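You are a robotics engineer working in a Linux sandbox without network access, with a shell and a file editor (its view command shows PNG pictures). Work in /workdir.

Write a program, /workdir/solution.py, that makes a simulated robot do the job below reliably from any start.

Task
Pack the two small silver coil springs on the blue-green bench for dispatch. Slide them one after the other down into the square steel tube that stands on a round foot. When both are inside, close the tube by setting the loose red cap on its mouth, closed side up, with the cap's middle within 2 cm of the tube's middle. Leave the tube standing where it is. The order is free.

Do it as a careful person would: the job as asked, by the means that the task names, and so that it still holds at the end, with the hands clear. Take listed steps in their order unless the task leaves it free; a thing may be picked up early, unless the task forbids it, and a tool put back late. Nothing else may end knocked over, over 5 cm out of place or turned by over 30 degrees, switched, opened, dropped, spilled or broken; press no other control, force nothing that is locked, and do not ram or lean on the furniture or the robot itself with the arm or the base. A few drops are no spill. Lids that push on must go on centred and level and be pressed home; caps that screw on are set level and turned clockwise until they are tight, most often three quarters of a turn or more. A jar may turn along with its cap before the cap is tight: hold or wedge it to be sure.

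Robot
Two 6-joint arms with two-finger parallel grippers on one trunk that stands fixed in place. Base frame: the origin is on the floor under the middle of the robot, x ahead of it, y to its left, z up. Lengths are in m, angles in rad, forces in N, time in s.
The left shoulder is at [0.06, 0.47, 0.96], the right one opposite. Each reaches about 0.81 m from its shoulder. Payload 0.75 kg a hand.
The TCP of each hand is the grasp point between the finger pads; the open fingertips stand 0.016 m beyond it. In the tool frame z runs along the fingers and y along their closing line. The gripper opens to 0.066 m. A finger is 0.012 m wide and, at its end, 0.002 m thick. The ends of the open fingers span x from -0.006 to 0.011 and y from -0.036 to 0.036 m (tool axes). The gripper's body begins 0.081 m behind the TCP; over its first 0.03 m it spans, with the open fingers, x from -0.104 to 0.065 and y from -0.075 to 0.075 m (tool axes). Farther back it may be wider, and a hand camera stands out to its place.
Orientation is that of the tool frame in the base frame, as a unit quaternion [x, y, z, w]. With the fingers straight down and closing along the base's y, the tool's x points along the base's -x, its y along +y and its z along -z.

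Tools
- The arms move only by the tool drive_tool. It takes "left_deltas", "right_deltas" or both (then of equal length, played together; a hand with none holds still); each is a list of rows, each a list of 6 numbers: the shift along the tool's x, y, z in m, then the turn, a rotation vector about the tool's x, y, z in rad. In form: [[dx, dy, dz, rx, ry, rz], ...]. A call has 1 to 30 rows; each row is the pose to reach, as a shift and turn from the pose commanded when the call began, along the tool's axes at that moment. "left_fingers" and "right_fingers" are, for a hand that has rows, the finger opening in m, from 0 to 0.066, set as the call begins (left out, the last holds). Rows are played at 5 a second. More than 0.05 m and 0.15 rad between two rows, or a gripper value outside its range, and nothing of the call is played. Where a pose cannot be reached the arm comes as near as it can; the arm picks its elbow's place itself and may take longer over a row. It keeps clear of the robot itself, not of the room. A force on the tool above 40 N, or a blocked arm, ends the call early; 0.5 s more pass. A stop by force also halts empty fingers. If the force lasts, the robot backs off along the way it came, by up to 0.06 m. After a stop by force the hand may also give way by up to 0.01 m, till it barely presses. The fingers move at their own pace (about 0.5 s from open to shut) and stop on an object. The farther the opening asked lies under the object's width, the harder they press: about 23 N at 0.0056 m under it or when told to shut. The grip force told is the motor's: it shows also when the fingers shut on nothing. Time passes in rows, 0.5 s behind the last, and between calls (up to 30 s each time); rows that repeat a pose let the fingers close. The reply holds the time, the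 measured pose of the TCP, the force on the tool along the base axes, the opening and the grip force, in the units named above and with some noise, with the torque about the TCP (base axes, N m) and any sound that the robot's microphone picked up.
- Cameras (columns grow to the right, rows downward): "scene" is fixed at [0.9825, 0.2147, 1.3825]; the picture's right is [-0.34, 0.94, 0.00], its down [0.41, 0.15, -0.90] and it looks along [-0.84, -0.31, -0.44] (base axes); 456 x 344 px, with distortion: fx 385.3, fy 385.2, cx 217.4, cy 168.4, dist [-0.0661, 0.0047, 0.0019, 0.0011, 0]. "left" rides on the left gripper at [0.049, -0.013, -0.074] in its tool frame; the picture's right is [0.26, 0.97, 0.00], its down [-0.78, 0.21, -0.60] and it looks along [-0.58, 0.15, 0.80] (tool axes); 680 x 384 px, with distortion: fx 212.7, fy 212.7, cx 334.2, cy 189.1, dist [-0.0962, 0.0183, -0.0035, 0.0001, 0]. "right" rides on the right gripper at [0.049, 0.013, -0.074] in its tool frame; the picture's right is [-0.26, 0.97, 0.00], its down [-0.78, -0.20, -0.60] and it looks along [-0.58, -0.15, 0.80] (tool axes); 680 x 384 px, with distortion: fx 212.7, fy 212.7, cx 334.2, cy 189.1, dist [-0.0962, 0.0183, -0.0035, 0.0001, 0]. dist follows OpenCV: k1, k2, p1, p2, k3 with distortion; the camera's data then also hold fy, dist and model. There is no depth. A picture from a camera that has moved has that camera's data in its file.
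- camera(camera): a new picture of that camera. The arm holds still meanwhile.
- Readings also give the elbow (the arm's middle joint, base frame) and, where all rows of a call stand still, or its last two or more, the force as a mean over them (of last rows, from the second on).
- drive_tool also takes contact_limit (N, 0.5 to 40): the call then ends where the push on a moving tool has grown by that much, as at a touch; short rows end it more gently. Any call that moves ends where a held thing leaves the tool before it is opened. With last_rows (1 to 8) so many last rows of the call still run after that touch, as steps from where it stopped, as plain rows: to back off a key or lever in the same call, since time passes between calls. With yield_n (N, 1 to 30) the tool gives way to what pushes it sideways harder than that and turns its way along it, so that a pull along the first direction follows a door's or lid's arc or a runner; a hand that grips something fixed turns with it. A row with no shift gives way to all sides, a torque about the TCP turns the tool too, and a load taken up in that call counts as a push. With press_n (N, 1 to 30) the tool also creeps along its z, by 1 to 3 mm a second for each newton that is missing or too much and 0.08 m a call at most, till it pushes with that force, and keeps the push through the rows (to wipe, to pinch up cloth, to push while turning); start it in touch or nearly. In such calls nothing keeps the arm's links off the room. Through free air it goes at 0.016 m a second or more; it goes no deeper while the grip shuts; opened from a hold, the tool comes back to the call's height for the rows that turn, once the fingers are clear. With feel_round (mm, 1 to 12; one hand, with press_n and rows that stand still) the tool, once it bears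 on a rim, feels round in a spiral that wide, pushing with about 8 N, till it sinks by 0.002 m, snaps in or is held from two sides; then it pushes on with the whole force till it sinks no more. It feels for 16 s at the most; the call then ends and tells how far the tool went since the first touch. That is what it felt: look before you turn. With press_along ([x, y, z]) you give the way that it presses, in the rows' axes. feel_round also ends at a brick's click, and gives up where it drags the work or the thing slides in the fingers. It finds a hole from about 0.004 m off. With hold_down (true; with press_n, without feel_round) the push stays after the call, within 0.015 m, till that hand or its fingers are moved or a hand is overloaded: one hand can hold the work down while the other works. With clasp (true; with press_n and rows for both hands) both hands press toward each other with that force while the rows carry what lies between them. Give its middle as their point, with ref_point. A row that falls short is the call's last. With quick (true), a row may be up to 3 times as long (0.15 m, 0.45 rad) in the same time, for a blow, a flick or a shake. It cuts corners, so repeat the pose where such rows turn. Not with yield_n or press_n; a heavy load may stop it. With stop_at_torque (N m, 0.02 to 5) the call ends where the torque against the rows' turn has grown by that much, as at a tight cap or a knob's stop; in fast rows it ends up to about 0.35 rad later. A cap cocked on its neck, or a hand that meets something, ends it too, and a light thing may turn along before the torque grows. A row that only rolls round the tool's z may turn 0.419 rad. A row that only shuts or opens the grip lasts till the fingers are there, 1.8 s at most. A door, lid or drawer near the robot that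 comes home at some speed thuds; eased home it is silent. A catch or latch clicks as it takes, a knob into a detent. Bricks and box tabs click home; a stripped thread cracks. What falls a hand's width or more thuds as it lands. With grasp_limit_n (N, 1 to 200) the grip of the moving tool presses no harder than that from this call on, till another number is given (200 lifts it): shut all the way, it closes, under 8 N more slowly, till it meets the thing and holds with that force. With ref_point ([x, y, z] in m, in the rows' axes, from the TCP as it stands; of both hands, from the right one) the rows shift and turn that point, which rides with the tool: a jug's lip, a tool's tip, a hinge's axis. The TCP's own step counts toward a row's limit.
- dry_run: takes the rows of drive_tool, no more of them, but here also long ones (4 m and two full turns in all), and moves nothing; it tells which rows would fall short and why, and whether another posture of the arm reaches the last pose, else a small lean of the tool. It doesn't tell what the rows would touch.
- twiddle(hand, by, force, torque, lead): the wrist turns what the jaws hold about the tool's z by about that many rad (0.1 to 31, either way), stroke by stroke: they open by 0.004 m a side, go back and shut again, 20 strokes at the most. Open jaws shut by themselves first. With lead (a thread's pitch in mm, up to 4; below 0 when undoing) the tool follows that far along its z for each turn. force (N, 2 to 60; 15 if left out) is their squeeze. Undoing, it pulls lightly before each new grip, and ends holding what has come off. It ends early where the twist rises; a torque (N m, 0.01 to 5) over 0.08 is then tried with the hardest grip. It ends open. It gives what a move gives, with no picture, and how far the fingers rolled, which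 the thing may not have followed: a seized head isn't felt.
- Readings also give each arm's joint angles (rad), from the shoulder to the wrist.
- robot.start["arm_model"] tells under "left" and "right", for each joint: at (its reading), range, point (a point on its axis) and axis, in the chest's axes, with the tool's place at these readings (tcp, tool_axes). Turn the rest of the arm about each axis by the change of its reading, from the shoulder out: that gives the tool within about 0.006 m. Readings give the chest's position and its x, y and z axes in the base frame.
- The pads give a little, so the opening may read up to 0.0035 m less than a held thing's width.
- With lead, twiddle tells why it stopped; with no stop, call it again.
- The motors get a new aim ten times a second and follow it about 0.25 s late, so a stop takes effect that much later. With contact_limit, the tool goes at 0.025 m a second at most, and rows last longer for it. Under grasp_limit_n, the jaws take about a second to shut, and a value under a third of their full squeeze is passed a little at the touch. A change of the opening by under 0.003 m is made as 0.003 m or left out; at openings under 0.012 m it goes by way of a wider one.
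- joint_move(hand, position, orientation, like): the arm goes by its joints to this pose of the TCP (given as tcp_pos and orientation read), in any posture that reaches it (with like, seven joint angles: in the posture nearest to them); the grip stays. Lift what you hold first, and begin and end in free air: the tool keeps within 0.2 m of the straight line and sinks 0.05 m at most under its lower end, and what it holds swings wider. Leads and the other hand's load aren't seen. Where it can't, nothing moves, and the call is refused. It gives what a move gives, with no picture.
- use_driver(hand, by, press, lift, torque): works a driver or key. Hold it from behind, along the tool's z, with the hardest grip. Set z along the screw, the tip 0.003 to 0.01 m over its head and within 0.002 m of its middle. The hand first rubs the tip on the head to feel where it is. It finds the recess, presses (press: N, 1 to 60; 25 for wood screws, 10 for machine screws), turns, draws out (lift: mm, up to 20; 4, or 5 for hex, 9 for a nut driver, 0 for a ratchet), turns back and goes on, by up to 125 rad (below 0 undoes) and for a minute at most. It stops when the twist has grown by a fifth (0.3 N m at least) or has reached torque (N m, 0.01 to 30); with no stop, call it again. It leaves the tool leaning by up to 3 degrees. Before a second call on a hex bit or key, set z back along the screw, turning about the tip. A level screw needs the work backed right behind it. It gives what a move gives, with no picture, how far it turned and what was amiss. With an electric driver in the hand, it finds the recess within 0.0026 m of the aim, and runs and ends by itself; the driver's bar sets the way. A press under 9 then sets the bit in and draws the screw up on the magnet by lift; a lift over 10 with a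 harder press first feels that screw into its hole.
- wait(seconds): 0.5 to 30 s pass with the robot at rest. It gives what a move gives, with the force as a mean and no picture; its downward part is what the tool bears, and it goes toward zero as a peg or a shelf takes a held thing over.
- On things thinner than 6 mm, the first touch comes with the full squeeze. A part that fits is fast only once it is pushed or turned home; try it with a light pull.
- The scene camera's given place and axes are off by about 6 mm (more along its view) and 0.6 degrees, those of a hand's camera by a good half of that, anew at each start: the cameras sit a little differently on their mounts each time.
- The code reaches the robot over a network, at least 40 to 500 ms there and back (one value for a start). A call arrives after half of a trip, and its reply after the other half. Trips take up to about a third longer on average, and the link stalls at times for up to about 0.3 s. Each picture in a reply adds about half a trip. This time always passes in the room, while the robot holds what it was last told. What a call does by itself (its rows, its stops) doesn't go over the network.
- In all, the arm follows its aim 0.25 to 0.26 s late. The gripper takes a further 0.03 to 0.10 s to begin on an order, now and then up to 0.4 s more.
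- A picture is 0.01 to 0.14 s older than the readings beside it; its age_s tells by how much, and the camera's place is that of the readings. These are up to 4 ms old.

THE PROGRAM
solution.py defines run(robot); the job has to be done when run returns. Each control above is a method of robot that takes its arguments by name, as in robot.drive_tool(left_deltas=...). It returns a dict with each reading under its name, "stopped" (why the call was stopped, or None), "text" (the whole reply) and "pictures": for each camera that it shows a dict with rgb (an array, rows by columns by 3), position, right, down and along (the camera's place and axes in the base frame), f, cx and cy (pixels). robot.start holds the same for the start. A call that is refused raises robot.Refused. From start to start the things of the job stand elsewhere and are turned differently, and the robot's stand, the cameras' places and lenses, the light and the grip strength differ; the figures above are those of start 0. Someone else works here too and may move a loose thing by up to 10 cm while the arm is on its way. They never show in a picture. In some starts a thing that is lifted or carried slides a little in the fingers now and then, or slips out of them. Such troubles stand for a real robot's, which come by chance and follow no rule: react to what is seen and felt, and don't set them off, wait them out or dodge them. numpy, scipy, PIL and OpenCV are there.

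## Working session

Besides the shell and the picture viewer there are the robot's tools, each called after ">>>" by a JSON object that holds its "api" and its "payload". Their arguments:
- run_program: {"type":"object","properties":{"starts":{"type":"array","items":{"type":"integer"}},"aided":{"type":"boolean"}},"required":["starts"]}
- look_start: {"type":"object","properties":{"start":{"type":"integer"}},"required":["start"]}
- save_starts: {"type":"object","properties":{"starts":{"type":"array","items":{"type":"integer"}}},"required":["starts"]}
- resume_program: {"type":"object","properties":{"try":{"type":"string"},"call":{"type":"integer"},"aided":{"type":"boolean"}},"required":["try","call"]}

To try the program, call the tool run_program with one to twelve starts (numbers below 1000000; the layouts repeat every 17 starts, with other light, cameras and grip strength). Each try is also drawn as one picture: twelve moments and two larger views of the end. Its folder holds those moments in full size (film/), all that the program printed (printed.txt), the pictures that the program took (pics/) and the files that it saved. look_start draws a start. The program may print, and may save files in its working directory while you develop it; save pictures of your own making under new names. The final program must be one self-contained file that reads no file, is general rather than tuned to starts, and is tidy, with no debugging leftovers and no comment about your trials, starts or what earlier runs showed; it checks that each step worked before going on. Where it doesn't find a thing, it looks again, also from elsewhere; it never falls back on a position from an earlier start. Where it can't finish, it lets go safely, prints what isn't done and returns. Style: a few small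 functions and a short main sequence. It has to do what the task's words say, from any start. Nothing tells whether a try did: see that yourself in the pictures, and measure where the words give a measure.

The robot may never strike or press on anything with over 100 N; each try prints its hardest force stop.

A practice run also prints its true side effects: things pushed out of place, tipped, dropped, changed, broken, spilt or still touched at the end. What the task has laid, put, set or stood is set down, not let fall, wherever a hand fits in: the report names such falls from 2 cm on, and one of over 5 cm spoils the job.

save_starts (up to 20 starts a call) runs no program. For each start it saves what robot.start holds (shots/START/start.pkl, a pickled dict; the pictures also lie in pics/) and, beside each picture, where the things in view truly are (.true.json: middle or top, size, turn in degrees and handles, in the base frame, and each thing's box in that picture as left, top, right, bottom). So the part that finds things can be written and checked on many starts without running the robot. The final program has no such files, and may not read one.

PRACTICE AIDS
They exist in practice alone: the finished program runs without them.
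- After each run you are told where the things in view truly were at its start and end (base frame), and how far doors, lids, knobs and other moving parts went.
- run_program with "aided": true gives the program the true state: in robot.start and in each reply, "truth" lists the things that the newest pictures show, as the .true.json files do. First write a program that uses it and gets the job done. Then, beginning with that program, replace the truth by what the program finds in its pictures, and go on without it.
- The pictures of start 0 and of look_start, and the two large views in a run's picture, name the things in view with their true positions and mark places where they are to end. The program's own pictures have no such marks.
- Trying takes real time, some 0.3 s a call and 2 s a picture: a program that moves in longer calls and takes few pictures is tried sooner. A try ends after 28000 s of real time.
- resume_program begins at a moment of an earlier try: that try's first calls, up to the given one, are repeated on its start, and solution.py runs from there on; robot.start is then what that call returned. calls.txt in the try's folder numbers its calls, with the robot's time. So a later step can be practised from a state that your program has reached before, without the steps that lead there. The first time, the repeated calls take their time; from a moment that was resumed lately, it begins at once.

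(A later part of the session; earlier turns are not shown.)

View /tmp/b.png

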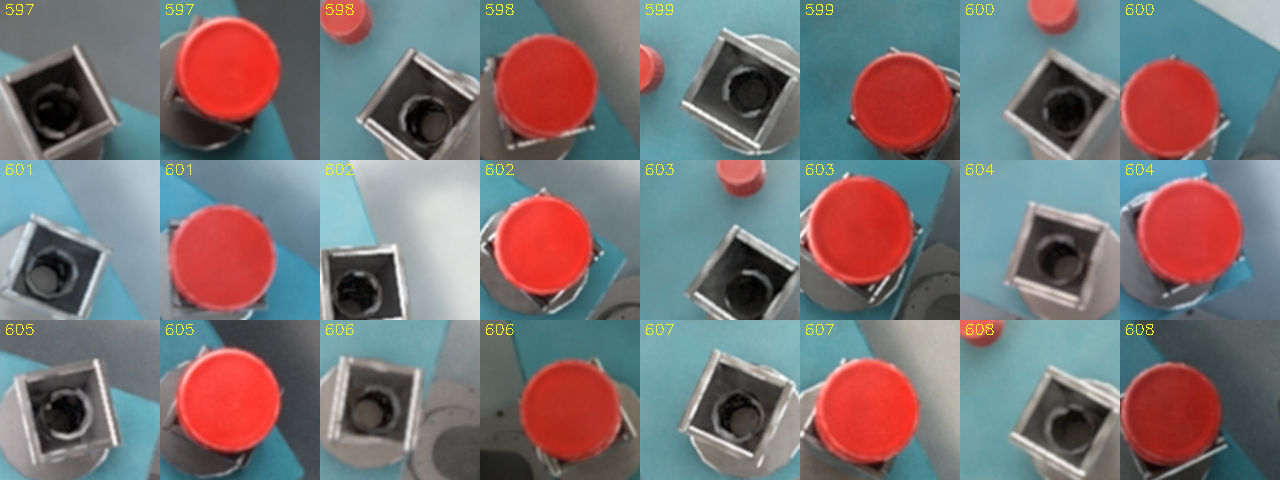

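View /tmp/a.png

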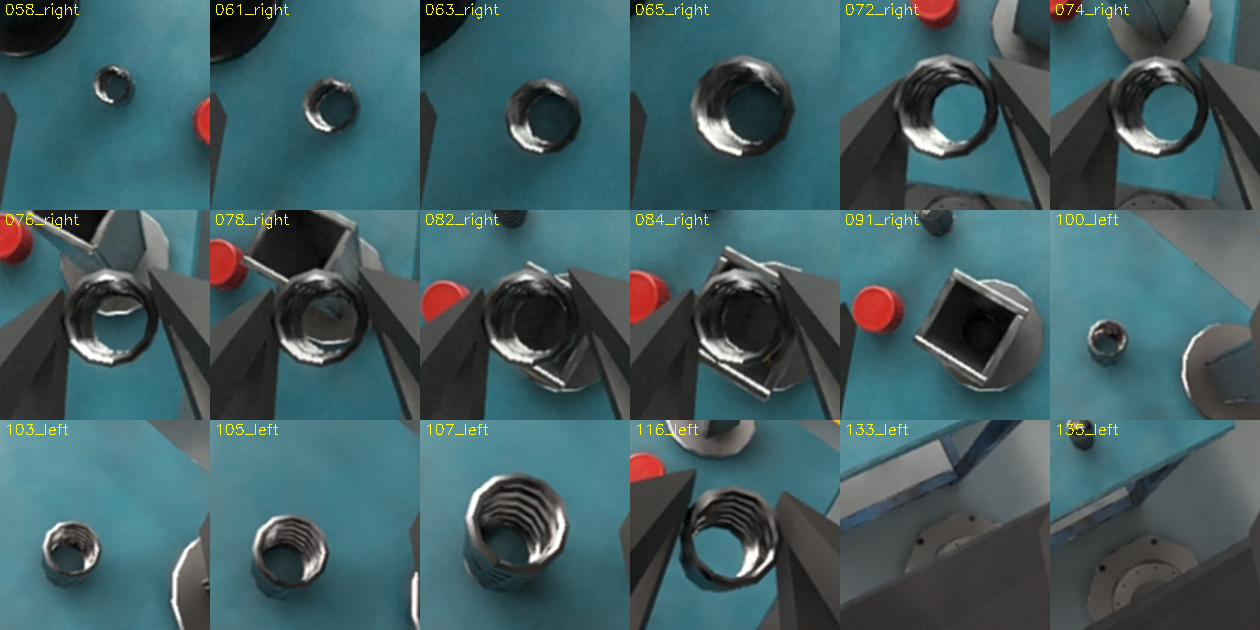

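```bash
cd /workdir && cmp solution.py dev/main_v6.py && echo same && wc -l solution.py && python3 -m py_compile solution.py && echo ok && grep -nE "truth|open\(|pickle|imwrite|\.save\(|start [0-9]|trial|debug" solution.py; ls; cat solution.py | sed -n 1,450p
```

```text
same
872 solution.py
ok
__pycache__
dev
pics
runs
shots
solution.py
start0
"""Slide two coil springs into the square tube and close it with the red cap.

The hands work tilted with their cameras on top, looking straight down past the fingertips.
Things are measured by fitting their outlines in those pictures, relative to the hand.
"""
from collections import namedtuple
from contextlib import suppress
from itertools import product
from types import SimpleNamespace

import cv2
import numpy as np
from scipy import ndimage
from scipy.spatial.transform import Rotation as Rot

UP = np.array([0.0, 0.0, 1.0])
BENCH, MOUTH, CLUTTER_TOP, CARRY, TRAVEL = 0.85, 0.97, 0.955, 1.04, 1.08  # heights
OPEN = 0.066
Kind = namedtuple("Kind", "name radius height grip_depth squeeze tolerance lean_doubt")
SPRING = Kind("spring", 0.0139, 0.040, 0.004, 20, 0.0007, 0.08)
CAP = Kind("cap", 0.0193, 0.022, -0.001, 12, 0.0015, 0.01)
BORE = 0.0106  # a spring's inner radius
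YAWS = np.arange(6) * np.pi / 12  # how the square tube may be turned
Thing = namedtuple("Thing", "kind centre axis")

CELL = 0.002
GRID = np.stack(np.meshgrid(np.arange(0.15, 0.85, CELL), np.arange(-0.35, 0.40, CELL), indexing="ij"), -1)
WORK_AREA = (GRID[..., 0] < 0.72) & (np.abs(GRID[..., 1]) < 0.30)
LOOKOUTS = {"left": [(0.25, 0.14, 1.15), (0.30, 0.0, 1.14), (0.54, 0.10, 1.09), (0.42, 0.12, 1.12)],
            "right": [(0.25, -0.14, 1.15), (0.32, 0.02, 1.13), (0.56, -0.15, 1.09), (0.45, -0.06, 1.11)]}

UPPER_ARM, FOREARM, HAND, KINK = 0.3059, 0.30, 0.1997, np.arctan2(0.06, 0.3)
EASY_STRETCH, FULL_STRETCH = 0.56, 0.592  # shoulder to wrist; a straighter arm feels false forces
SLACK = np.array([0.0035, 0.018, 0.008, 0.004, 0.005, 0.004])  # dead band of each joint's friction
SAG = np.array([0.0, -0.022, -0.006, 0.002, -0.002, 0.002])
PLUMB_PITCH = 0.63  # the hand's pitch at which its camera looks straight down

# The hand's shape in tool axes: spheres (x, y, z, radius) around it, a finger's outline and its open tip's.
HAND_SPHERES = np.array(
    [(0.002, y, 0.010, 0.007) for y in (-0.036, 0.036)] + [(0.004, y, -0.02, 0.014) for y in (-0.042, 0.042)]
    + [(x, y, -0.06, 0.018) for x in (-0.012, 0.015) for y in (-0.05, 0.05)]
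    + [(x, y, -0.097, 0.02) for x in (-0.012, 0.012) for y in (-0.06, -0.03, 0, 0.03, 0.06)]
    + [(-0.094, y, -0.111, 0.02) for y in (-0.008, 0.008)]
    + [(0.05, 0, -0.085, 0.026), (-0.055, 0, -0.12, 0.025), (0, 0, -0.14, 0.04), (0, 0, -0.2, 0.045)])
FINGER = np.array([(0.010, -0.001, 0.017), (-0.003, -0.001, 0.017), (-0.012, -0.001, -0.06),
                   (0.0, 0.08, -0.07), (0.02, 0.06, -0.05), (0.018, 0.01, -0.012)])
FINGERTIP = np.array([(0.0158, 0.0417, -0.012), (0.0083, 0.035, 0.016), (0.0083, 0.033, 0.016),
                      (-0.0016, 0.033, 0.016), (-0.0048, 0.033, -0.012)])


class Trouble(Exception):
    """A step did not go as planned."""


# ---------------------------------------------------------------- geometry

def unit(v):
    return v / np.linalg.norm(v, axis=-1, keepdims=True)


def level(v):
    return v * [1, 1, 0]


def at_height(p, z):
    return np.array([p[0], p[1], z])


def toward(angle):
    return np.array([np.cos(angle), np.sin(angle), 0.0])


def ahead(rot):
    return unit(level(rot.apply(UP)))


def top(thing):
    return thing.centre + thing.kind.height / 2 * thing.axis


def bottom(thing):
    return thing.centre - thing.kind.height / 2 * thing.axis


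def lies(thing):
    return abs(thing.axis[2]) < 0.7


def uprighting(axis):
    """The smallest turn that makes the axis vertical."""
    return Rot.from_rotvec(np.cross(axis, UP) / np.sinc(np.arccos(min(axis[2], 1.0)) / np.pi))


def line(start, end, step, turn_step):
    """Evenly spaced poses from one pose to another."""
    way, turn = end[0] - start[0], (end[1] * start[1].inv()).as_rotvec()
    n = int(max(np.linalg.norm(way) / step, np.linalg.norm(turn) / turn_step)) + 1
    return [(start[0] + way * k / n, Rot.from_rotvec(turn * k / n) * start[1]) for k in range(1, n + 1)]


def ring(centres, axis, radius, corners=24, phase=0.0):
    a = unit(np.cross(axis, [0.0, 1.0, 0.0123]))
    t = (np.arange(corners) * 2 * np.pi / corners + np.reshape(phase, (-1, 1)))[..., None]
    return centres[:, None] + radius * (np.cos(t) * a[..., None, :] + np.sin(t) * np.cross(axis, a)[..., None, :])


def camera_axes(picture):
    return Rot.from_matrix(np.transpose([picture[key] for key in ("right", "down", "along")]))


# ---------------------------------------------------------------- motion

class Arm:
    """One arm. Its pose is the reading, corrected by wrist offsets and a shift that pictures tell."""

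    def __init__(self, robot, side):
        self.robot, self.side, self.sign = robot, side, 1 if side == "left" else -1
        self.shoulder = np.array([0.06, 0.47 * self.sign, 0.96])
        self.offset, self.shift, self.sag = np.zeros(6), np.zeros(3), SAG.copy()
        self.parked, self.held, self.held_view = False, None, None  # held: a Thing in tool axes
        self.read(robot.start)
        self.aim = self.pos, self.rot
        picture, to_tool = robot.start["pictures"][side], self.rot.inv()
        self.mount, self.lens = to_tool.apply(picture["position"] - self.pos), to_tool * camera_axes(picture)
        self.mount_error, self.backdrop = np.zeros(3), 0

    def read(self, reply):
        pos, rot = np.array(reply[self.side + "_tcp_pos"]), Rot.from_quat(reply[self.side + "_orientation"])
        self.q, self.gap = self.joints(pos + self.shift, rot) + self.offset, reply[self.side + "_finger_gap"]
        self.pos, self.rot = self.pose(self.q)
        if reply["stopped"]:
            self.aim = pos, rot
            raise Trouble(f"the {self.side} arm {reply['stopped']}")

    def correct(self, turn=Rot.identity(), shift=0.0):
        """Take the hand to be truly turned and shifted by this much."""
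        pos, rot = self.pos + shift, turn * self.rot
        q = self.joints(self.pos + rot.apply(HAND * UP) - self.rot.apply(HAND * UP), rot)
        self.offset, self.shift = self.offset + q - self.q, self.shift + pos - self.pose(q)[0]
        self.q, self.pos, self.rot = q, pos, rot

    def pose(self, q):
        upper, fore = Rot.from_euler("ZY", [[q[0], q[1] + KINK], [q[0], q[1] + q[2]]])
        rot = fore * Rot.from_euler("ZYZ", q[3:])
        links = upper.apply(UPPER_ARM * UP) + fore.apply(FOREARM * UP) + rot.apply(HAND * UP)
        return self.shoulder + self.shift + links, rot

    def command(self, q):
        """The pose that the robot reads at these joint angles."""
        pos, rot = self.pose(q - self.offset)
        return pos - self.shift, rot

    def wrist(self, pos, rot):
        return pos - rot.apply(HAND * UP) - self.shoulder - self.shift

    def joints(self, pos, rot):
        w = self.wrist(pos, rot)
        d = min(np.linalg.norm(w), UPPER_ARM + FOREARM - 1e-4)
        heading, lean = np.arctan2(w[1], w[0]), np.arctan2(np.hypot(w[0], w[1]), w[2])
        a = np.arccos((UPPER_ARM**2 + d * d - FOREARM**2) / (2 * UPPER_ARM * d))
        b = np.arccos((FOREARM**2 + d * d - UPPER_ARM**2) / (2 * FOREARM * d))
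        hand = Rot.from_euler("ZY", [heading, lean + b]).inv() * rot
        return np.r_[heading, lean - a - KINK, a + b + KINK, hand.as_euler("ZYZ")]

    def facing(self, pos, swing, pitch):
        """Fingers pitched forward from straight down and swung out of the arm's plane, camera on top."""
        d = pos - self.shoulder
        return Rot.from_euler("ZYZ", [np.arctan2(d[1], d[0]) + swing, np.pi - pitch, np.pi])

    def roll_side(self):
        """The side to which the hand can swing without rolling over."""
        return 1 if self.q[5] >= 0 else -1

    def stretch(self, pos, rot):
        return np.linalg.norm(self.wrist(pos, rot))

    def strain(self, pos, rot):
        """How far the arm is stretched beyond ease; the last part counts more."""
        excess = max(self.stretch(pos, rot) - EASY_STRETCH, 0)
        return excess + 1.5 * max(excess - 0.018, 0)

    def reaches(self, pos, rot):
        if not 0.25 < self.stretch(pos, rot) < FULL_STRETCH:
            return False
        q = self.joints(pos, rot) - self.offset
        return abs(q[3]) < 1.3 and 0.25 < q[4] < 2.1 and abs(q[5]) < 2.9

    def within_reach(self, pos, rot, stretch=EASY_STRETCH + 0.01):
        """The place, drawn back toward the shoulder as far as needed."""
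        w = self.wrist(pos, rot)
        return pos - unit(level(w)) * max(np.hypot(w[0], w[1]) - np.sqrt(stretch**2 - w[2]**2), 0)

    def in_hand(self, thing):
        to_tool = self.rot.inv()
        return Thing(thing.kind, to_tool.apply(thing.centre - self.pos), to_tool.apply(thing.axis))

    def in_room(self, held):
        return Thing(held.kind, self.pos + self.rot.apply(held.centre), self.rot.apply(held.axis))

    def holds(self):
        return self.held is not None and abs(self.gap - 2 * self.held.kind.radius + 0.001) < 0.006

    def play(self, poses, **options):
        """Command these poses, cut into rows and calls of the allowed length."""
        rows = []
        for start, end in zip([self.aim] + poses, poses):
            rows += line(start, end, 0.045, 0.13)
        for first in range(0, len(rows), 30):
            part, to_tool = rows[first:first + 30], self.aim[1].inv()
            options[self.side + "_deltas"] = [
                np.r_[to_tool.apply(pos - self.aim[0]), (to_tool * rot).as_rotvec()].tolist() for pos, rot in part]
            reply, self.aim = self.robot.drive_tool(**options), part[-1]
            self.read(reply)

    def follow(self, path, learn=True):
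        """Follow joint angles, aiming past each joint's friction, and relax at the end."""
        q, way, aims = self.q, np.zeros(6), []
        for step in path:
            way, q = np.where(np.abs(step - q) > SLACK / 8, np.sign(step - q), way), step
            aims.append(q + self.sag + way * SLACK)
        self.play([self.command(a) for a in aims + [aims[-1], q + self.sag]])
        if learn:
            self.sag += 0.5 * np.clip(q - self.q, -SLACK, SLACK) * (way != 0)

    def move(self, pos, rot=None, step=0.025):
        """Go in a straight line, slowly where the arm is stretched."""
        start, end = (self.pos, self.rot), (pos, self.rot if rot is None else rot)
        step = min(step, 0.01) if self.strain(*start) or self.strain(*end) else step
        self.follow([self.joints(*pose) for pose in line(start, end, step, 0.08)])

    def swing_to(self, pos, rot):
        """Go in a straight line through free air, the wrist turning the way round that its joints allow."""
        pos, self.parked = self.within_reach(pos, rot), False
        q = self.joints(pos, rot)
        n = int(max(np.linalg.norm(pos - self.pos) / 0.015, np.abs(q - self.q).max() / 0.1)) + 2
        way = zip(np.linspace(self.pos, pos, n), (self.pose(step)[1] for step in np.linspace(self.q, q, n)))
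        self.follow([self.joints(self.within_reach(*pose), pose[1]) for pose in way])

    def nudge(self, way, point=np.zeros(3)):
        """Shift a point in the hand a little, by the shoulder and two wrist joints; the others stay stuck."""
        joints, change = [1, 3, 4], np.zeros(6)
        poses = map(self.pose, [self.q, *(self.q + 1e-4 * np.eye(6)[joints])])
        here, *beside = (pos + rot.apply(point) for pos, rot in poses)
        change[joints] = np.linalg.solve((beside - here).T / 1e-4, way)
        change[1] *= abs(change[1]) > 0.005
        self.follow([self.q + change])

    def lift(self, height):
        """Go up or down softly by the shoulder alone, which is a plumb way near its own height."""
        turn = -np.eye(6)[1] * height / np.linalg.norm(level(self.pos - self.shoulder))
        self.follow([self.q + turn * k / 5 for k in range(1, 6)], learn=False)

    def grip(self, gap, squeeze=20):
        self.play([self.aim] * 2, grasp_limit_n=squeeze, **{self.side + "_fingers": gap})

    def rise(self, height):
        """Go up to this height, on after a stop that friction may have caused."""
        for _ in range(3):
            with suppress(Trouble):
                if self.pos[2] < height - 0.04:
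                    self.lift(0.03)
                if self.pos[2] < height - 0.01:
                    self.move(self.within_reach(at_height(self.pos, height), self.rot))
                return
        raise Trouble(f"the {self.side} hand cannot rise")

    def park(self):
        if not self.parked:
            self.rise(TRAVEL)
            pos = np.array([0.26, 0.34 * self.sign, 1.17])
            self.swing_to(pos, self.facing(pos, 0.4 * self.roll_side(), PLUMB_PITCH))
        self.parked = True

    def look(self):
        view = View(self, self.robot.camera(camera=self.side)["pictures"][self.side])
        if self.gap > OPEN - 0.001:
            self.backdrop = np.maximum(self.backdrop, view.teal)
        return view


# ---------------------------------------------------------------- vision

class View:
    """A hand camera's picture as colour layers."""

    def __init__(self, arm, picture):
        self.arm, self.picture = arm, picture
        rot = camera_axes(picture) * arm.lens.inv()
        self.read_joints = arm.joints(picture["position"] - rot.apply(arm.mount) + arm.shift, rot)
        r, g, b = cv2.split(cv2.GaussianBlur(picture["rgb"].astype(np.float32), (0, 0), 0.6))
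        teal = np.clip(np.minimum(g, b) - r, 0, None)
        self.teal = teal / max(np.percentile(teal, 98), 20)
        self.red = np.clip(r - g - 2 * np.abs(b - g), 0, None) / 100
        self.light, self.shine = (r + g + b) / 765, r + g + b

    def without_hand(self):
        """Blank out the fingers and what they hold, in all layers but the shine."""
        arm = self.arm
        hidden = [self.pixels(arm.pos + arm.rot.apply((FINGER + [0, arm.gap / 2, 0]) * [1, s, 1])) for s in (-1, 1)]
        if arm.held:
            thing = arm.in_room(arm.held)
            hidden.append(silhouette(self, top(thing)[None], bottom(thing)[None], thing.kind.radius + 0.0015)[0])
        for polygon, layer in product(hidden, (self.teal, self.red, self.light)):
            cv2.fillConvexPoly(layer, cv2.convexHull(polygon.round().astype(np.int32)), np.nan)
        return self

    def camera(self):
        arm = self.arm
        pos, rot = arm.pose(self.read_joints + arm.offset)
        return pos + rot.apply(arm.mount + arm.mount_error), rot * arm.lens

    def pixels(self, points):
        (eye, axes), picture = self.camera(), self.picture
        seen = (points - eye) @ axes.as_matrix()
        x, y = (np.clip(seen[..., i] / np.maximum(seen[..., 2], 1e-3), -3, 3) for i in (0, 1))
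        k1, k2, p1, p2, k3 = picture["dist"]
        r = x * x + y * y
        gain = 1 + r * (k1 + r * (k2 + r * k3))
        return np.stack([(x * gain + 2 * p1 * x * y + p2 * (r + 2 * x * x)) * picture["f"] + picture["cx"],
                         (y * gain + p1 * (r + 2 * y * y) + 2 * p2 * x * y) * picture["fy"] + picture["cy"]], -1)

    def from_above(self, layer, height):
        """The layer as a map over GRID, for things at this height."""
        return sample(layer, self.pixels(np.dstack([GRID, np.full(GRID.shape[:2], height)])))


def sample(layer, pixels):
    flat = pixels.astype(np.float32).reshape(len(pixels), -1, 2)
    return cv2.remap(layer, flat, None, cv2.INTER_LINEAR, borderValue=np.nan).reshape(pixels.shape[:-1])


def silhouette(view, near, far, radius):
    """The outlines of cylinders between these ends."""
    axis, t = unit(near - far), np.arange(32) * np.pi / 16
    pixels = view.pixels(np.concatenate([ring(near, axis, radius), ring(far, axis, radius)], 1))
    return np.take_along_axis(pixels, (pixels @ [np.cos(t), np.sin(t)]).argmax(1)[..., None], 1)


def see_through(view, near, far):
    """The outlines of what shows through springs between these ends, and how wide they are, from 0 to 1."""
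    axis, eye = unit(near - far), view.camera()[0]
    gain = (((eye - far) * axis).sum(1) / ((eye - near) * axis).sum(1))[:, None].clip(0.5, 2)
    middle = eye + (near - eye) * gain
    spokes = ring(far, axis, BORE) - middle[:, None]
    spokes *= np.minimum(1, BORE * gain / np.linalg.norm(spokes, axis=2))[..., None]
    width = (1 + gain[:, 0] - np.linalg.norm(middle - far, axis=1) / BORE) / 1.2
    return view.pixels(middle[:, None] + spokes), width.clip(0, 1)


def side_steps(layer, polygons, reach, cuts, scale):
    """How much higher the layer is just outside each side of each polygon than just inside it, from -1 to 1."""
    side = np.roll(polygons, -1, 1) - polygons
    out = unit(side[..., ::-1] * [1, -1] + 1e-9)
    out *= reach * np.sign((out * (polygons - polygons.mean(1, keepdims=True))).sum((1, 2)))[:, None, None]
    edge = polygons[:, :, None] + side[:, :, None] * ((np.arange(cuts) + 0.5) / cuts)[:, None]
    step = np.nan_to_num(sample(layer, edge + out[:, :, None]) - sample(layer, edge - out[:, :, None]))
    return np.tanh(step / scale).mean(2)


def contrast(layer, polygons, reach, cuts=2, scale=0.5):
    """The mean step across each polygon's outline."""
    lengths = np.linalg.norm(np.roll(polygons, -1, 1) - polygons, axis=2) + 1e-9
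    return np.average(side_steps(layer, polygons, reach, cuts, scale), 1, lengths)


def search(score, guesses, spread):
    """The best parameters near the guesses and their score, by ever narrower sampling."""
    rng, found = np.random.default_rng(0), []
    for i, mean in enumerate(guesses):
        cov = np.diag(np.square(spread))
        for reach in np.maximum(np.geomspace(6 if i % 2 else 3, 0.4, 18), 1.0):
            x = np.vstack([mean, rng.multivariate_normal(mean, cov, 250)])
            best = x[np.argsort(-score(x, reach))[:25]]
            cov, mean = 0.35 * cov + 0.65 * (best - mean).T @ (best - mean) / len(best), best.mean(0)
        found.append((mean, score(mean[None], 1.5)[0]))
    return max(found, key=lambda f: f[1])


def outline_score(view, thing, reach):
    if thing.kind is CAP:
        return -contrast(view.red, silhouette(view, top(thing), bottom(thing), CAP.radius), reach, scale=0.7)
    near, far = top(thing) - 0.002 * thing.axis, bottom(thing) + 0.002 * thing.axis
    bore, width = see_through(view, near, far)
    return (contrast(view.teal, silhouette(view, near, far, SPRING.radius), reach, 3)
            - 0.7 * width * (contrast(view.teal, bore, reach, 1) + 0.3))


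def fit_outline(view, guess, doubt, lean_doubt):
    """How well the thing's outline can be made to fit near the guess, and the thing so placed."""
    spread = np.array([doubt, doubt, min(doubt, 0.007), lean_doubt, lean_doubt])
    across = ring(np.zeros((1, 3)), guess.axis, 1, 4)[0, :2]

    def placed(x):
        return Thing(guess.kind, guess.centre + x[..., :3], unit(guess.axis + x[..., 3:] @ across))

    def score(x, reach):
        return outline_score(view, placed(x), reach) - 0.007 * np.square(x / spread)[:, 2:].sum(1)
    x, fit = search(score, [np.zeros(5)] * 4, spread)
    return fit, placed(x)


def measure(view, guess, doubt, lean_doubt=0.03, other_guesses=()):
    """The thing as this view shows it, within about `doubt` of the guess or else of one of the others."""
    fits = [fit_outline(view, guess, doubt, lean_doubt)]
    if fits[0][0] < 0.6:
        fits += [fit_outline(view, other, doubt, 0.08) for other in other_guesses]
    fit, thing = max(fits, key=lambda f: f[0])
    if fit < (0.5 if guess.kind is CAP else 0.26 if lies(guess) else 0.36):
        raise Trouble(f"the {guess.kind.name} is not where it was expected")
    return thing


def rim_score(view, mouth, axis, yaw, reach):
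    """How well a colourless square rim shows at these places; each side may mirror light or dark."""
    inner, outer = (view.pixels(ring(mouth - 0.002 * axis, axis, half * 2**0.5, 4, yaw)) for half in (0.016, 0.020))
    lighter = np.array([side_steps(view.light, inner, reach, 10, 0.4), -side_steps(view.light, outer, reach, 10, 0.4)])
    return [1, 0.5] @ np.maximum(lighter, -0.7 * lighter).mean(2) + 0.5 * contrast(view.teal, outer, reach, 10)


def measure_tube(view, mouth, doubt, lean_doubt, least):
    """The middle of the tube's mouth and the tube's axis."""
    spread = np.array([doubt, doubt, min(doubt, 0.007), 0.3, lean_doubt, lean_doubt])

    def axes(x):
        return unit(np.c_[x[:, 4:], np.ones(len(x))])

    def score(x, reach):
        foot = view.pixels(ring(x[:, :3] - 0.119 * axes(x), axes(x), 0.0445))
        return (rim_score(view, x[:, :3], axes(x), x[:, 3], reach) + 0.5 * contrast(view.teal, foot, reach)
                - 0.003 * np.square((x - np.r_[mouth, 0, 0, 0]) / spread)[:, [2, 4, 5]].sum(1))
    x, fit = search(score, [np.r_[mouth, yaw, 0, 0] for yaw in YAWS], spread)
    if fit < least:
        raise Trouble("the tube's open mouth is not where it was expected")
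    return x[:3], axes(x[None])[0]


def triangulate_mouth(views, mouth):
    """The mouth as views along the hand's way show it, and the turn by which the hand's heading is read wrong."""
    ways = [level(views[-1].camera()[0] - view.camera()[0]) for view in views]
    spread = np.array([0.003, 0.003, 0.003, 0.3, 0.014, 0.06])  # mouth, its yaw, errors of the way's length and heading

    def score(x, reach):
        rims = [rim_score(view, x[:, :3] + x[:, 4:] @ [way, np.cross(way, UP)], UP, x[:, 3], reach)
                for view, way in zip(views, ways)]
        return np.mean(rims, 0) - np.square(x / spread)[:, 4:] @ [0.005, 0.03]
    x, fit = search(score, [np.r_[mouth, yaw, 0, 0] for yaw in YAWS], spread)
    if fit < 0.65:
        raise Trouble("the looks at the tube disagree")
    return x[:3], Rot.from_rotvec(x[5] * UP)
```

```bash
cd /workdir && sed -n 450,900p solution.py
```

```text
def measure_fingertips(arm, view):
    """Correct the camera's place on the hand from where it sees the open fingertips."""
    def score(x, reach):
        tips = [(FINGERTIP * [1, s, 1] + arm.mount_error - x[:, None]) @ arm.rot.as_matrix().T for s in (-1, 1)]
        return (sum(contrast(arm.backdrop, view.pixels(arm.pos + tip), reach, 8) for tip in tips)
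                - 0.004 * np.square(x / 0.004).sum(1))
    error = search(score, [np.zeros(3)] * 4, [0.004] * 3)[0]
    arm.correct(shift=arm.rot.apply(arm.mount_error - error))
    arm.mount_error = error


def tube_is_full(view, mouth):
    """A coil shows at the depth where the upper of two springs ends."""
    centres = mouth + np.array(list(product(np.arange(-3, 4), np.arange(-3, 4), [-28]))) / 1000
    inner, coil, outer = (sample(np.log(view.light + 0.04), view.pixels(ring(centres, UP, r, 36)))
                          for r in (0.009, 0.0122, 0.0154))
    return np.clip(coil - np.maximum(inner, outer), -0.05, 0.4).mean(1).max() > 0.07


def check_coil(arm, view, trouble):
    """Raise the trouble unless the held spring's upper coil looks as it did when it was measured."""
    spring = arm.in_room(arm.held)
    coil = ring((top(spring) - 0.003 * spring.axis)[None], spring.axis, np.arange(10, 14)[:, None, None] / 1000, 72)
    if np.corrcoef([sample(v.shine, view.pixels(coil)).ravel() for v in (arm.held_view, view)])[0, 1] < 0.5:
        raise Trouble(trouble)


def spots(views, layer, height, inner, outer, scale):
    """A map of how much each place looks like a round spot that is lower in the layer than its surround."""
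    maps = []
    for view in views:
        flat = cv2.GaussianBlur(view.from_above(layer(view), height), (5, 5), 1.2)
        steps = [np.subtract(*(np.roll(flat, np.round(r / CELL * toward(t)[:2]).astype(int), (0, 1))
                               for r in (outer, inner))) for t in np.arange(16) * np.pi / 8]
        maps.append(ndimage.maximum_filter(np.tanh(np.nan_to_num(steps) / scale).mean(0), 7))
    return cv2.GaussianBlur(np.sort(maps, 0)[-2:].mean(0), (0, 0), 2)


def peaks(scores, least):
    cells = np.argwhere((scores == ndimage.maximum_filter(scores, 21)) & (scores > least))
    return [GRID[i, j] for i, j in sorted(cells, key=lambda c: -scores[tuple(c)])]


def distance_to(point):
    return np.linalg.norm(GRID - point[:2], axis=2)


def depth_in(mask):
    return ndimage.distance_transform_edt(mask) * CELL


def find_tube(views, last_seen):
    """The middle of the tube's mouth: a dark spot over a round foot that fits the tube's outlines."""
    foot = spots(views, lambda v: v.teal, BENCH + 0.008, 0.037, 0.053, 0.4)
    mouth = spots(views, lambda v: np.sqrt(v.light), MOUTH, 0.009, 0.020, 0.2)
    places = peaks(ndimage.maximum_filter(foot, 9) + mouth, 0.45)[:5]
    for place, view in product(places if last_seen is None else [last_seen] + places, views):
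        with suppress(Trouble):
            return measure_tube(view, at_height(place, MOUTH), 0.012, 0.05, least=0.95)[0]
    raise Trouble("the tube was not found")


def map_bench(views, mouth):
    """Maps of the bench, and of how far each place is from the end of its bare part and from tall clutter."""
    second, best = np.sort([np.nan_to_num(v.from_above(v.teal, BENCH)) for v in views], 0)[-2:]
    patches = ndimage.label(depth_in(best > 0.5) > 0.02)[0]
    wide = np.uint8(patches == 1 + np.bincount(patches.ravel(), minlength=2)[1:].argmax())
    bench = depth_in(cv2.fillConvexPoly(wide, cv2.convexHull(cv2.findNonZero(wide)), 1) == 0) < 0.02
    bare = bench & ((best > 0.65) | (second > 0.4))
    covered = bench & ~bare & (distance_to(mouth) > 0.05)
    return bench, depth_in(bare), depth_in(depth_in(covered) < 0.026) - 0.030


def find_things(views, scene):
    """Note the cap and the springs on the bench, the nearer spring last."""
    free = WORK_AREA & scene.bench & (scene.clutter > 0.005) & (distance_to(scene.mouth) > 0.056)
    red = spots(views, lambda v: -v.red, BENCH + 0.015, 0.008, 0.034, 0.5)
    scene.caps = [Thing(CAP, at_height(p, BENCH + CAP.height / 2), UP) for p in peaks(red * free, 0.7)[:1]]
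    for cap in scene.caps:
        free &= distance_to(cap.centre) > 0.038
    small = spots(views, lambda v: v.teal + np.minimum(2 * v.red, 0.8), BENCH + 0.02, 0.008, 0.029, 0.4)
    places = sorted(peaks(small * free, 0.66)[:1 if scene.packed else 2], key=lambda p: -p[0])
    scene.springs = [Thing(SPRING, at_height(p, BENCH + SPRING.height / 2), UP) for p in places]
    scene.none_left = not places


# ---------------------------------------------------------------- looking around

def hand_to_see(arm, rot, offset, target, height):
    """Where the hand, at this height, sees the target in line with a point at this offset from itself."""
    eye = rot.apply(arm.mount + arm.mount_error)
    ray = offset - eye
    return at_height(target - eye + ray * (height + eye[2] - target[2]) / ray[2], height)


def sight_tube(arm, scene, rot):
    """Measure the mouth from three stands on the way to it, and by it how the hand is truly tilted and turned."""
    edge = rot.apply(top(arm.held)) + arm.held.kind.radius * ahead(rot) if arm.held else np.zeros(3)
    hang = -rot.apply(bottom(arm.held))[2] if arm.held else 0.035

    def look_from(mouth, before, height):
        pos = hand_to_see(arm, rot, edge, mouth - before * ahead(rot), mouth[2] + hang + height)
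        arm.move(arm.within_reach(pos, rot, FULL_STRETCH), rot, 0.015)
        return arm.look().without_hand()
    far = look_from(scene.mouth, 0.06, 0.025)
    try:
        mouth, axis = measure_tube(far, scene.mouth, 0.010, 0.03, least=0.8)
    except Trouble:
        scene.mouth = at_height(find_tube([far], None), MOUTH)
        raise
    mouth = arm.pos + uprighting(axis).apply(mouth - arm.pos)
    arm.correct(uprighting(axis))
    views = [far, look_from(mouth, 0.032, 0.018), look_from(mouth, 0.012, 0.015)]
    mouth, turn = triangulate_mouth(views, mouth)
    arm.correct(turn)
    return arm.pos + turn.apply(mouth - arm.pos), views[-1]


def survey(arms, scene, attempt):
    """Look over the bench with both hands, in another order and from other places at each attempt."""
    views, aside = [], 0.04 * min(attempt, 1) * toward(2.4 * attempt)
    for arm in arms[::-1] if attempt % 2 else arms:
        first = not views
        for i, pos in enumerate(LOOKOUTS[arm.side] + aside):
            rot = arm.facing(pos, 0.4, PLUMB_PITCH)
            (arm.move if i else arm.swing_to)(arm.within_reach(pos, rot), rot)
            views.append(arm.look().without_hand())
        if first:
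            scene.mouth = find_tube(views, scene.mouth)
        rots = [arm.facing(scene.mouth, 0.4, pitch) for pitch in (PLUMB_PITCH, 0.75, 0.87)]
        mouth, view = sight_tube(arm, scene, min(rots, key=lambda rot: arm.strain(scene.mouth + 0.03 * UP, rot)))
        if first:
            scene.mouth, scene.full = at_height(mouth, MOUTH), tube_is_full(view, mouth)
        arm.correct(shift=scene.mouth - mouth)
        rot = arm.facing(scene.mouth, 0.4, PLUMB_PITCH)
        arm.move(arm.within_reach(scene.mouth + 0.12 * UP, rot), rot)
        views.append(arm.look().without_hand())
        arm.park()
    scene.bench, scene.bare, scene.clutter = map_bench(views, scene.mouth)
    find_things(views, scene)


# ---------------------------------------------------------------- planning

def clearance(scene, pos, rot):
    """The gap between each part of the open hand and what stands around it."""
    centres = pos + rot.apply(HAND_SPHERES[:, :3])
    posts = [(scene.mouth, 0.028), (at_height(scene.mouth, BENCH + 0.01), 0.045)]
    posts += [(top(thing), thing.kind.radius) for thing in scene.springs + scene.caps]
    sides = [np.linalg.norm(level(centres - head), axis=1) - radius for head, radius in posts]
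    cells = (centres[:, :2] - GRID[0, 0]).T / CELL
    sides.append(ndimage.map_coordinates(scene.clutter, cells, order=1, mode="nearest"))
    above = centres[:, 2] - np.array([head[2] for head, _ in posts] + [CLUTTER_TOP])[:, None]
    gaps = np.hypot(np.maximum(sides, 0), np.maximum(above, 0)).min(0)
    return np.minimum(gaps, np.where(HAND_SPHERES[:, 2] < 0, centres[:, 2] - BENCH, 1)) - HAND_SPHERES[:, 3]


def comfort(arm, scene, pos, rot):
    """How well the open hand comes down to this pose: with much room and little strain. Minus infinity if not."""
    if not arm.reaches(pos, rot):
        return -np.inf
    way = [pos, pos + 0.03 * UP] + [arm.within_reach(pos + h * UP, rot) for h in (0.07, 0.1, 0.13)]
    gaps = np.min([clearance(scene, p, rot) for p in way], 0).clip(max=0.03)
    if gaps.min() < -0.003:
        return -np.inf
    return gaps.min() + 0.3 * gaps.mean() - 10 * max(0.002 - gaps.min(), 0) - 0.8 * arm.strain(pos, rot)


def best_of(plans, task):
    worth, *plan = max(plans, key=lambda p: p[0], default=[-np.inf])
    if worth == -np.inf:
        raise Trouble(f"there is no room to {task}")
    return plan


def as_gripped(thing, rot):
    """The thing upright, or lying along the fingers with its top toward the hand."""
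    return thing._replace(axis=-ahead(rot) if lies(thing) else UP)


def grasp_point(thing, rot):
    thing = as_gripped(thing, rot)
    return top(thing) - thing.kind.grip_depth * thing.axis - 0.003 * ahead(rot) + 0.006 * lies(thing) * UP


def ways_to_tube(arm, scene, pitch, side):
    """Strain and orientation of each way to reach over the mouth at this pitch."""
    over = scene.mouth + 0.045 * UP
    rots = [arm.facing(scene.mouth, side * swing, pitch) for swing in (0.4, 0.3, 0.22)]
    return [(-arm.strain(over, rot), rot) for rot in rots if 0.25 < pitch < 1.0 and arm.reaches(over, rot)]


def plan_grasp(arms, scene, thing):
    """The arm and the orientation that take the thing most easily, if possible in a grip that reaches the tube."""
    plans, swings = [], np.radians([s * a for s in (-1, 1) for a in (15, 22, 30, 40, 50, 60, 70, 80, 90)])
    for arm, pitch, swing in product(arms, np.radians(np.arange(20, 56, 3)), swings):
        rot = arm.facing(thing.centre, swing, pitch)
        if lies(thing):
            askew = np.arccos(abs(ahead(rot) @ thing.axis))
            extra = -0.1 * askew - 0.1 * abs(pitch - 0.77) if askew < 0.4 else -np.inf
        else:
            ease = max((e for e, _ in ways_to_tube(arm, scene, pitch, np.sign(swing))), default=-0.05)
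            extra = 0.8 * ease - 0.03 * abs(pitch - PLUMB_PITCH) - 0.003 * abs(swing)
        plans.append((comfort(arm, scene, grasp_point(thing, rot), rot) + extra, arm, rot))
    return best_of(plans, f"take the {thing.kind.name}")


def plan_carry(arm, scene):
    """The orientation that has the held thing upright over the mouth."""
    pitch = np.arctan2(arm.held.axis[0], -arm.held.axis[2])
    rot, = best_of(ways_to_tube(arm, scene, pitch, arm.roll_side()), "reach the tube in this grip")
    return uprighting(rot.apply(arm.held.axis)) * rot


def plan_setting_down(arm, scene):
    """The pose that puts the held thing on a free spot of the bench, if possible upright and handy for both arms."""
    room = np.min([scene.bare, scene.clutter - 0.02, distance_to(scene.mouth) - 0.07]
                  + [distance_to(thing.centre) - 0.03 for thing in scene.springs + scene.caps], 0)
    handy = 0.5 * room.clip(max=0.06) - 0.15 * np.hypot(GRID[..., 0] - 0.06, np.abs(GRID[..., 1]) + 0.47)
    cells = sorted(12 * np.argwhere(room[::12, ::12] > 0.03), key=lambda c: -handy[tuple(c)])[:30]
    held, upright, plans = arm.held, uprighting(arm.rot.apply(arm.held.axis)) * arm.rot, []
    for yaw, tilt in product(np.arange(18) * np.pi / 9, (0, -0.15, 0.15, -0.35, 0.35, -1.57, 1.57)):
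        rot = Rot.from_rotvec(yaw * UP) * upright * Rot.from_rotvec([0, tilt, 0])
        for i, j in cells:
            pos = at_height(GRID[i, j], BENCH + 0.003 + held.kind.radius * abs(np.sin(tilt))) - rot.apply(bottom(held))
            plans.append((comfort(arm, scene, pos, rot) + handy[i, j] - 0.15 * abs(tilt), pos, rot))
    return best_of(plans, f"set down the {held.kind.name}")


# ---------------------------------------------------------------- handling

def inspect(arms, scene, thing):
    """See from above how the thing stands or lies; gives the arm over it, its orientation and the thing."""
    arm, rot = plan_grasp(arms, scene, thing)
    arms[arm is arms[0]].park()
    arm.rise(TRAVEL)
    arm.swing_to(at_height(thing.centre, TRAVEL), rot)
    arm.move(arm.within_reach(at_height(thing.centre, CARRY - 0.02), rot), rot)
    view = arm.look()
    measure_fingertips(arm, view)
    lying = [Thing(SPRING, at_height(thing.centre, BENCH + SPRING.radius), toward(t)) for t in np.arange(6) * np.pi / 6]
    found = measure(view, thing, 0.012, other_guesses=lying if thing.kind is SPRING else [])
    if np.linalg.norm(level(found.centre - thing.centre)) > 0.03:
        raise Trouble(f"the {thing.kind.name} has been moved")
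    return inspect(arms, scene, found) if lies(found) and not lies(thing) else (arm, rot, found)


def pick(arms, scene, thing):
    """Take the thing by its upper end; gives the arm that holds it."""
    arm, rot, thing = inspect(arms, scene, thing)
    arm.move(arm.within_reach(grasp_point(thing, rot) + 0.07 * UP, rot), rot)
    thing = measure(arm.look(), thing, 0.005)
    for height in (0.03, 0.0):
        arm.move(grasp_point(thing, rot) + height * UP, rot, 0.012)
        thing = measure(arm.look(), thing, 0.003)
    for _ in range(3):
        if np.linalg.norm(grasp_point(thing, rot) - arm.pos) > 0.002:
            arm.nudge(grasp_point(thing, rot) - arm.pos)
    arm.held = arm.in_hand(as_gripped(thing, arm.rot))
    arm.grip(0.0, thing.kind.squeeze)
    if not arm.holds():
        arm.grip(OPEN)
        raise Trouble(f"the {thing.kind.name} is not between the fingers")
    return arm


def measure_held(arm, scene):
    """Measure how the thing sits in the fingers, against bare bench near the tube."""
    rot, held = plan_carry(arm, scene), arm.held
    hand = hand_to_see(arm, rot, rot.apply(top(held)), BENCH * UP, CARRY)
    wrist = arm.wrist(hand, rot)
    too_far = np.hypot(distance_to(-wrist), wrist[2]) > EASY_STRETCH + 0.015
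    worth = np.minimum(scene.bare, 0.06) - 0.15 * distance_to(scene.mouth) - too_far
    arm.rise(CARRY)
    arm.move(hand + at_height(GRID[np.unravel_index(worth.argmax(), worth.shape)], 0), rot)
    turns = [Rot.from_rotvec([0, t, 0]) for t in (-0.7, -0.35, 0.35, 0.7, 1.05) if held.kind is SPRING]
    pivoted = [arm.in_room(Thing(SPRING, turn.apply(held.centre), turn.apply(held.axis))) for turn in turns]
    arm.held_view = arm.look()
    arm.held = arm.in_hand(measure(arm.held_view, arm.in_room(held), 0.004, held.kind.lean_doubt, pivoted))


def height_over(arm, mouth):
    return bottom(arm.in_room(arm.held))[2] - mouth[2]


def hover_over_mouth(arm, scene, aside):
    """Bring the held thing's lower end just above the mouth; gives the mouth."""
    out = unit(level(scene.mouth - arm.shoulder))  # sinking by the shoulder turns the thing and takes it outward
    mouth, view = sight_tube(arm, scene, Rot.from_rotvec(0.02 * np.cross(out, UP)) * plan_carry(arm, scene))
    if arm.held.kind is SPRING:
        check_coil(arm, view, "the spring has slid in the fingers")
    goal = mouth + aside + 0.0105 * UP - 0.0004 * out
    arm.move(arm.pos + goal - bottom(arm.in_room(arm.held)), step=0.012)
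    for _ in range(12):
        miss = goal - bottom(arm.in_room(arm.held))
        if np.linalg.norm(level(miss)) < arm.held.kind.tolerance and abs(miss[2]) < 0.004:
            break
        arm.nudge(miss, bottom(arm.held))
    return mouth


def loosen(arm):
    """Open a little and see that the fingers have come free."""
    kind = arm.held.kind
    for _ in range(3):
        arm.grip(2 * kind.radius + 0.011)
        if arm.gap > 2 * kind.radius + 0.007:
            return
        arm.grip(0.0, kind.squeeze)
        arm.lift(0.006)
    raise Trouble("the fingers do not open")


def release(arm):
    """Let go and draw the fingers off upward."""
    loosen(arm)
    arm.held = None
    arm.lift(0.04)
    arm.grip(OPEN)


def slide_in(arm, scene, aside):
    """Let the held spring into the mouth as far as the fingertips allow, and let it slide down."""
    measure_held(arm, scene)
    held, mouth = arm.held, hover_over_mouth(arm, scene, aside)
    check_coil(arm, arm.look(), "the spring has slid in the fingers")
    depth = min(0.012, arm.rot.apply([-0.004, 0, 0.016] - bottom(held))[2] - 0.007)
    for shortfall in (0.0075, 0.004):
        if height_over(arm, mouth) + depth > 0.003:
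            arm.lift(-height_over(arm, mouth) - depth)
            if height_over(arm, mouth) + depth > shortfall:
                raise Trouble("the spring has met the rim")
            check_coil(arm, arm.look(), "the spring has turned in the fingers")
    loosen(arm)
    arm.grip(SPRING.radius, SPRING.squeeze)
    if arm.holds():
        raise Trouble("the spring has not gone down the tube")
    release(arm)
    view = arm.look()
    scene.packed += 1
    scene.full = tube_is_full(view, measure_tube(view, mouth, 0.003, 0.04, least=0)[0])


def seat_cap(arm, scene, aside):
    """Set the held cap on the mouth and see that it has stayed there."""
    measure_held(arm, scene)
    mouth = hover_over_mouth(arm, scene, aside)
    arm.lift(-height_over(arm, mouth) - 0.004)
    if height_over(arm, mouth) > 0.010:
        raise Trouble("the cap does not come down to the mouth")
    release(arm)
    cap = measure(arm.look(), Thing(CAP, mouth + CAP.height / 2 * UP, UP), 0.004)
    if np.linalg.norm(bottom(cap) - mouth) > 0.015:
        raise Trouble("the cap is not on the middle of the mouth")
    scene.closed = True


def deliver(arm, scene, step):
    """Try the step with the held thing, from slightly different places, while the grip lasts and suits."""
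    for attempt in range(6):
        rot = plan_carry(arm, scene)
        aside = 0.0012 * min(attempt, 1) * Rot.from_rotvec(2.4 * (attempt - 1) * UP).apply(-ahead(rot))
        try:
            return step(arm, scene, aside)
        except Trouble as trouble:
            if attempt == 5 or not arm.holds():
                raise
            print("Trying again:", trouble)


def free_hands(arms, scene):
    """Stand what a hand still holds on the bench, then open both hands and draw them back."""
    for arm in sorted(arms, key=lambda arm: arm.held is None):
        if arm.holds():
            arm.rise(TRAVEL)
            pos, rot = plan_setting_down(arm, scene)
            arm.swing_to(at_height(pos, TRAVEL), rot)
            arm.move(arm.within_reach(pos + 0.07 * UP, rot), rot)
            for height in (0.03, 0.0):
                arm.move(pos + height * UP, rot, 0.01)
            release(arm)
        arm.held = None
        if arm.gap < OPEN - 0.002:
            arm.lift(0.02)
            arm.grip(OPEN)
        arm.park()


# ---------------------------------------------------------------- the job

def springs_are_in(scene):
    """Two of three signs agree: two were let in, the tube looks full, none was left on the bench."""
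    return sum([scene.packed >= 2, scene.full, scene.none_left]) >= 2


def pack(arms, scene):
    while not springs_are_in(scene):
        if not scene.springs:
            raise Trouble("a spring was not found")
        deliver(pick(arms, scene, scene.springs.pop()), scene, slide_in)
    if not scene.caps:
        raise Trouble("the cap was not found")
    deliver(pick(arms, scene, scene.caps.pop()), scene, seat_cap)


def run(robot):
    arms = [Arm(robot, "right"), Arm(robot, "left")]
    scene = SimpleNamespace(mouth=None, packed=0, full=False, none_left=False, closed=False)
    for attempt in range(8):
        try:
            free_hands(arms, scene)
            survey(arms, scene, attempt)
            pack(arms, scene)
            break
        except (Trouble, robot.Refused) as trouble:
            print("Looking again:", trouble)
    for _ in range(2):
        with suppress(Trouble, robot.Refused):
            free_hands(arms, scene)
    if not scene.closed:
        print("Not done: the cap is not on the tube, and", scene.packed, "of 2 springs were seen to go in.")
```

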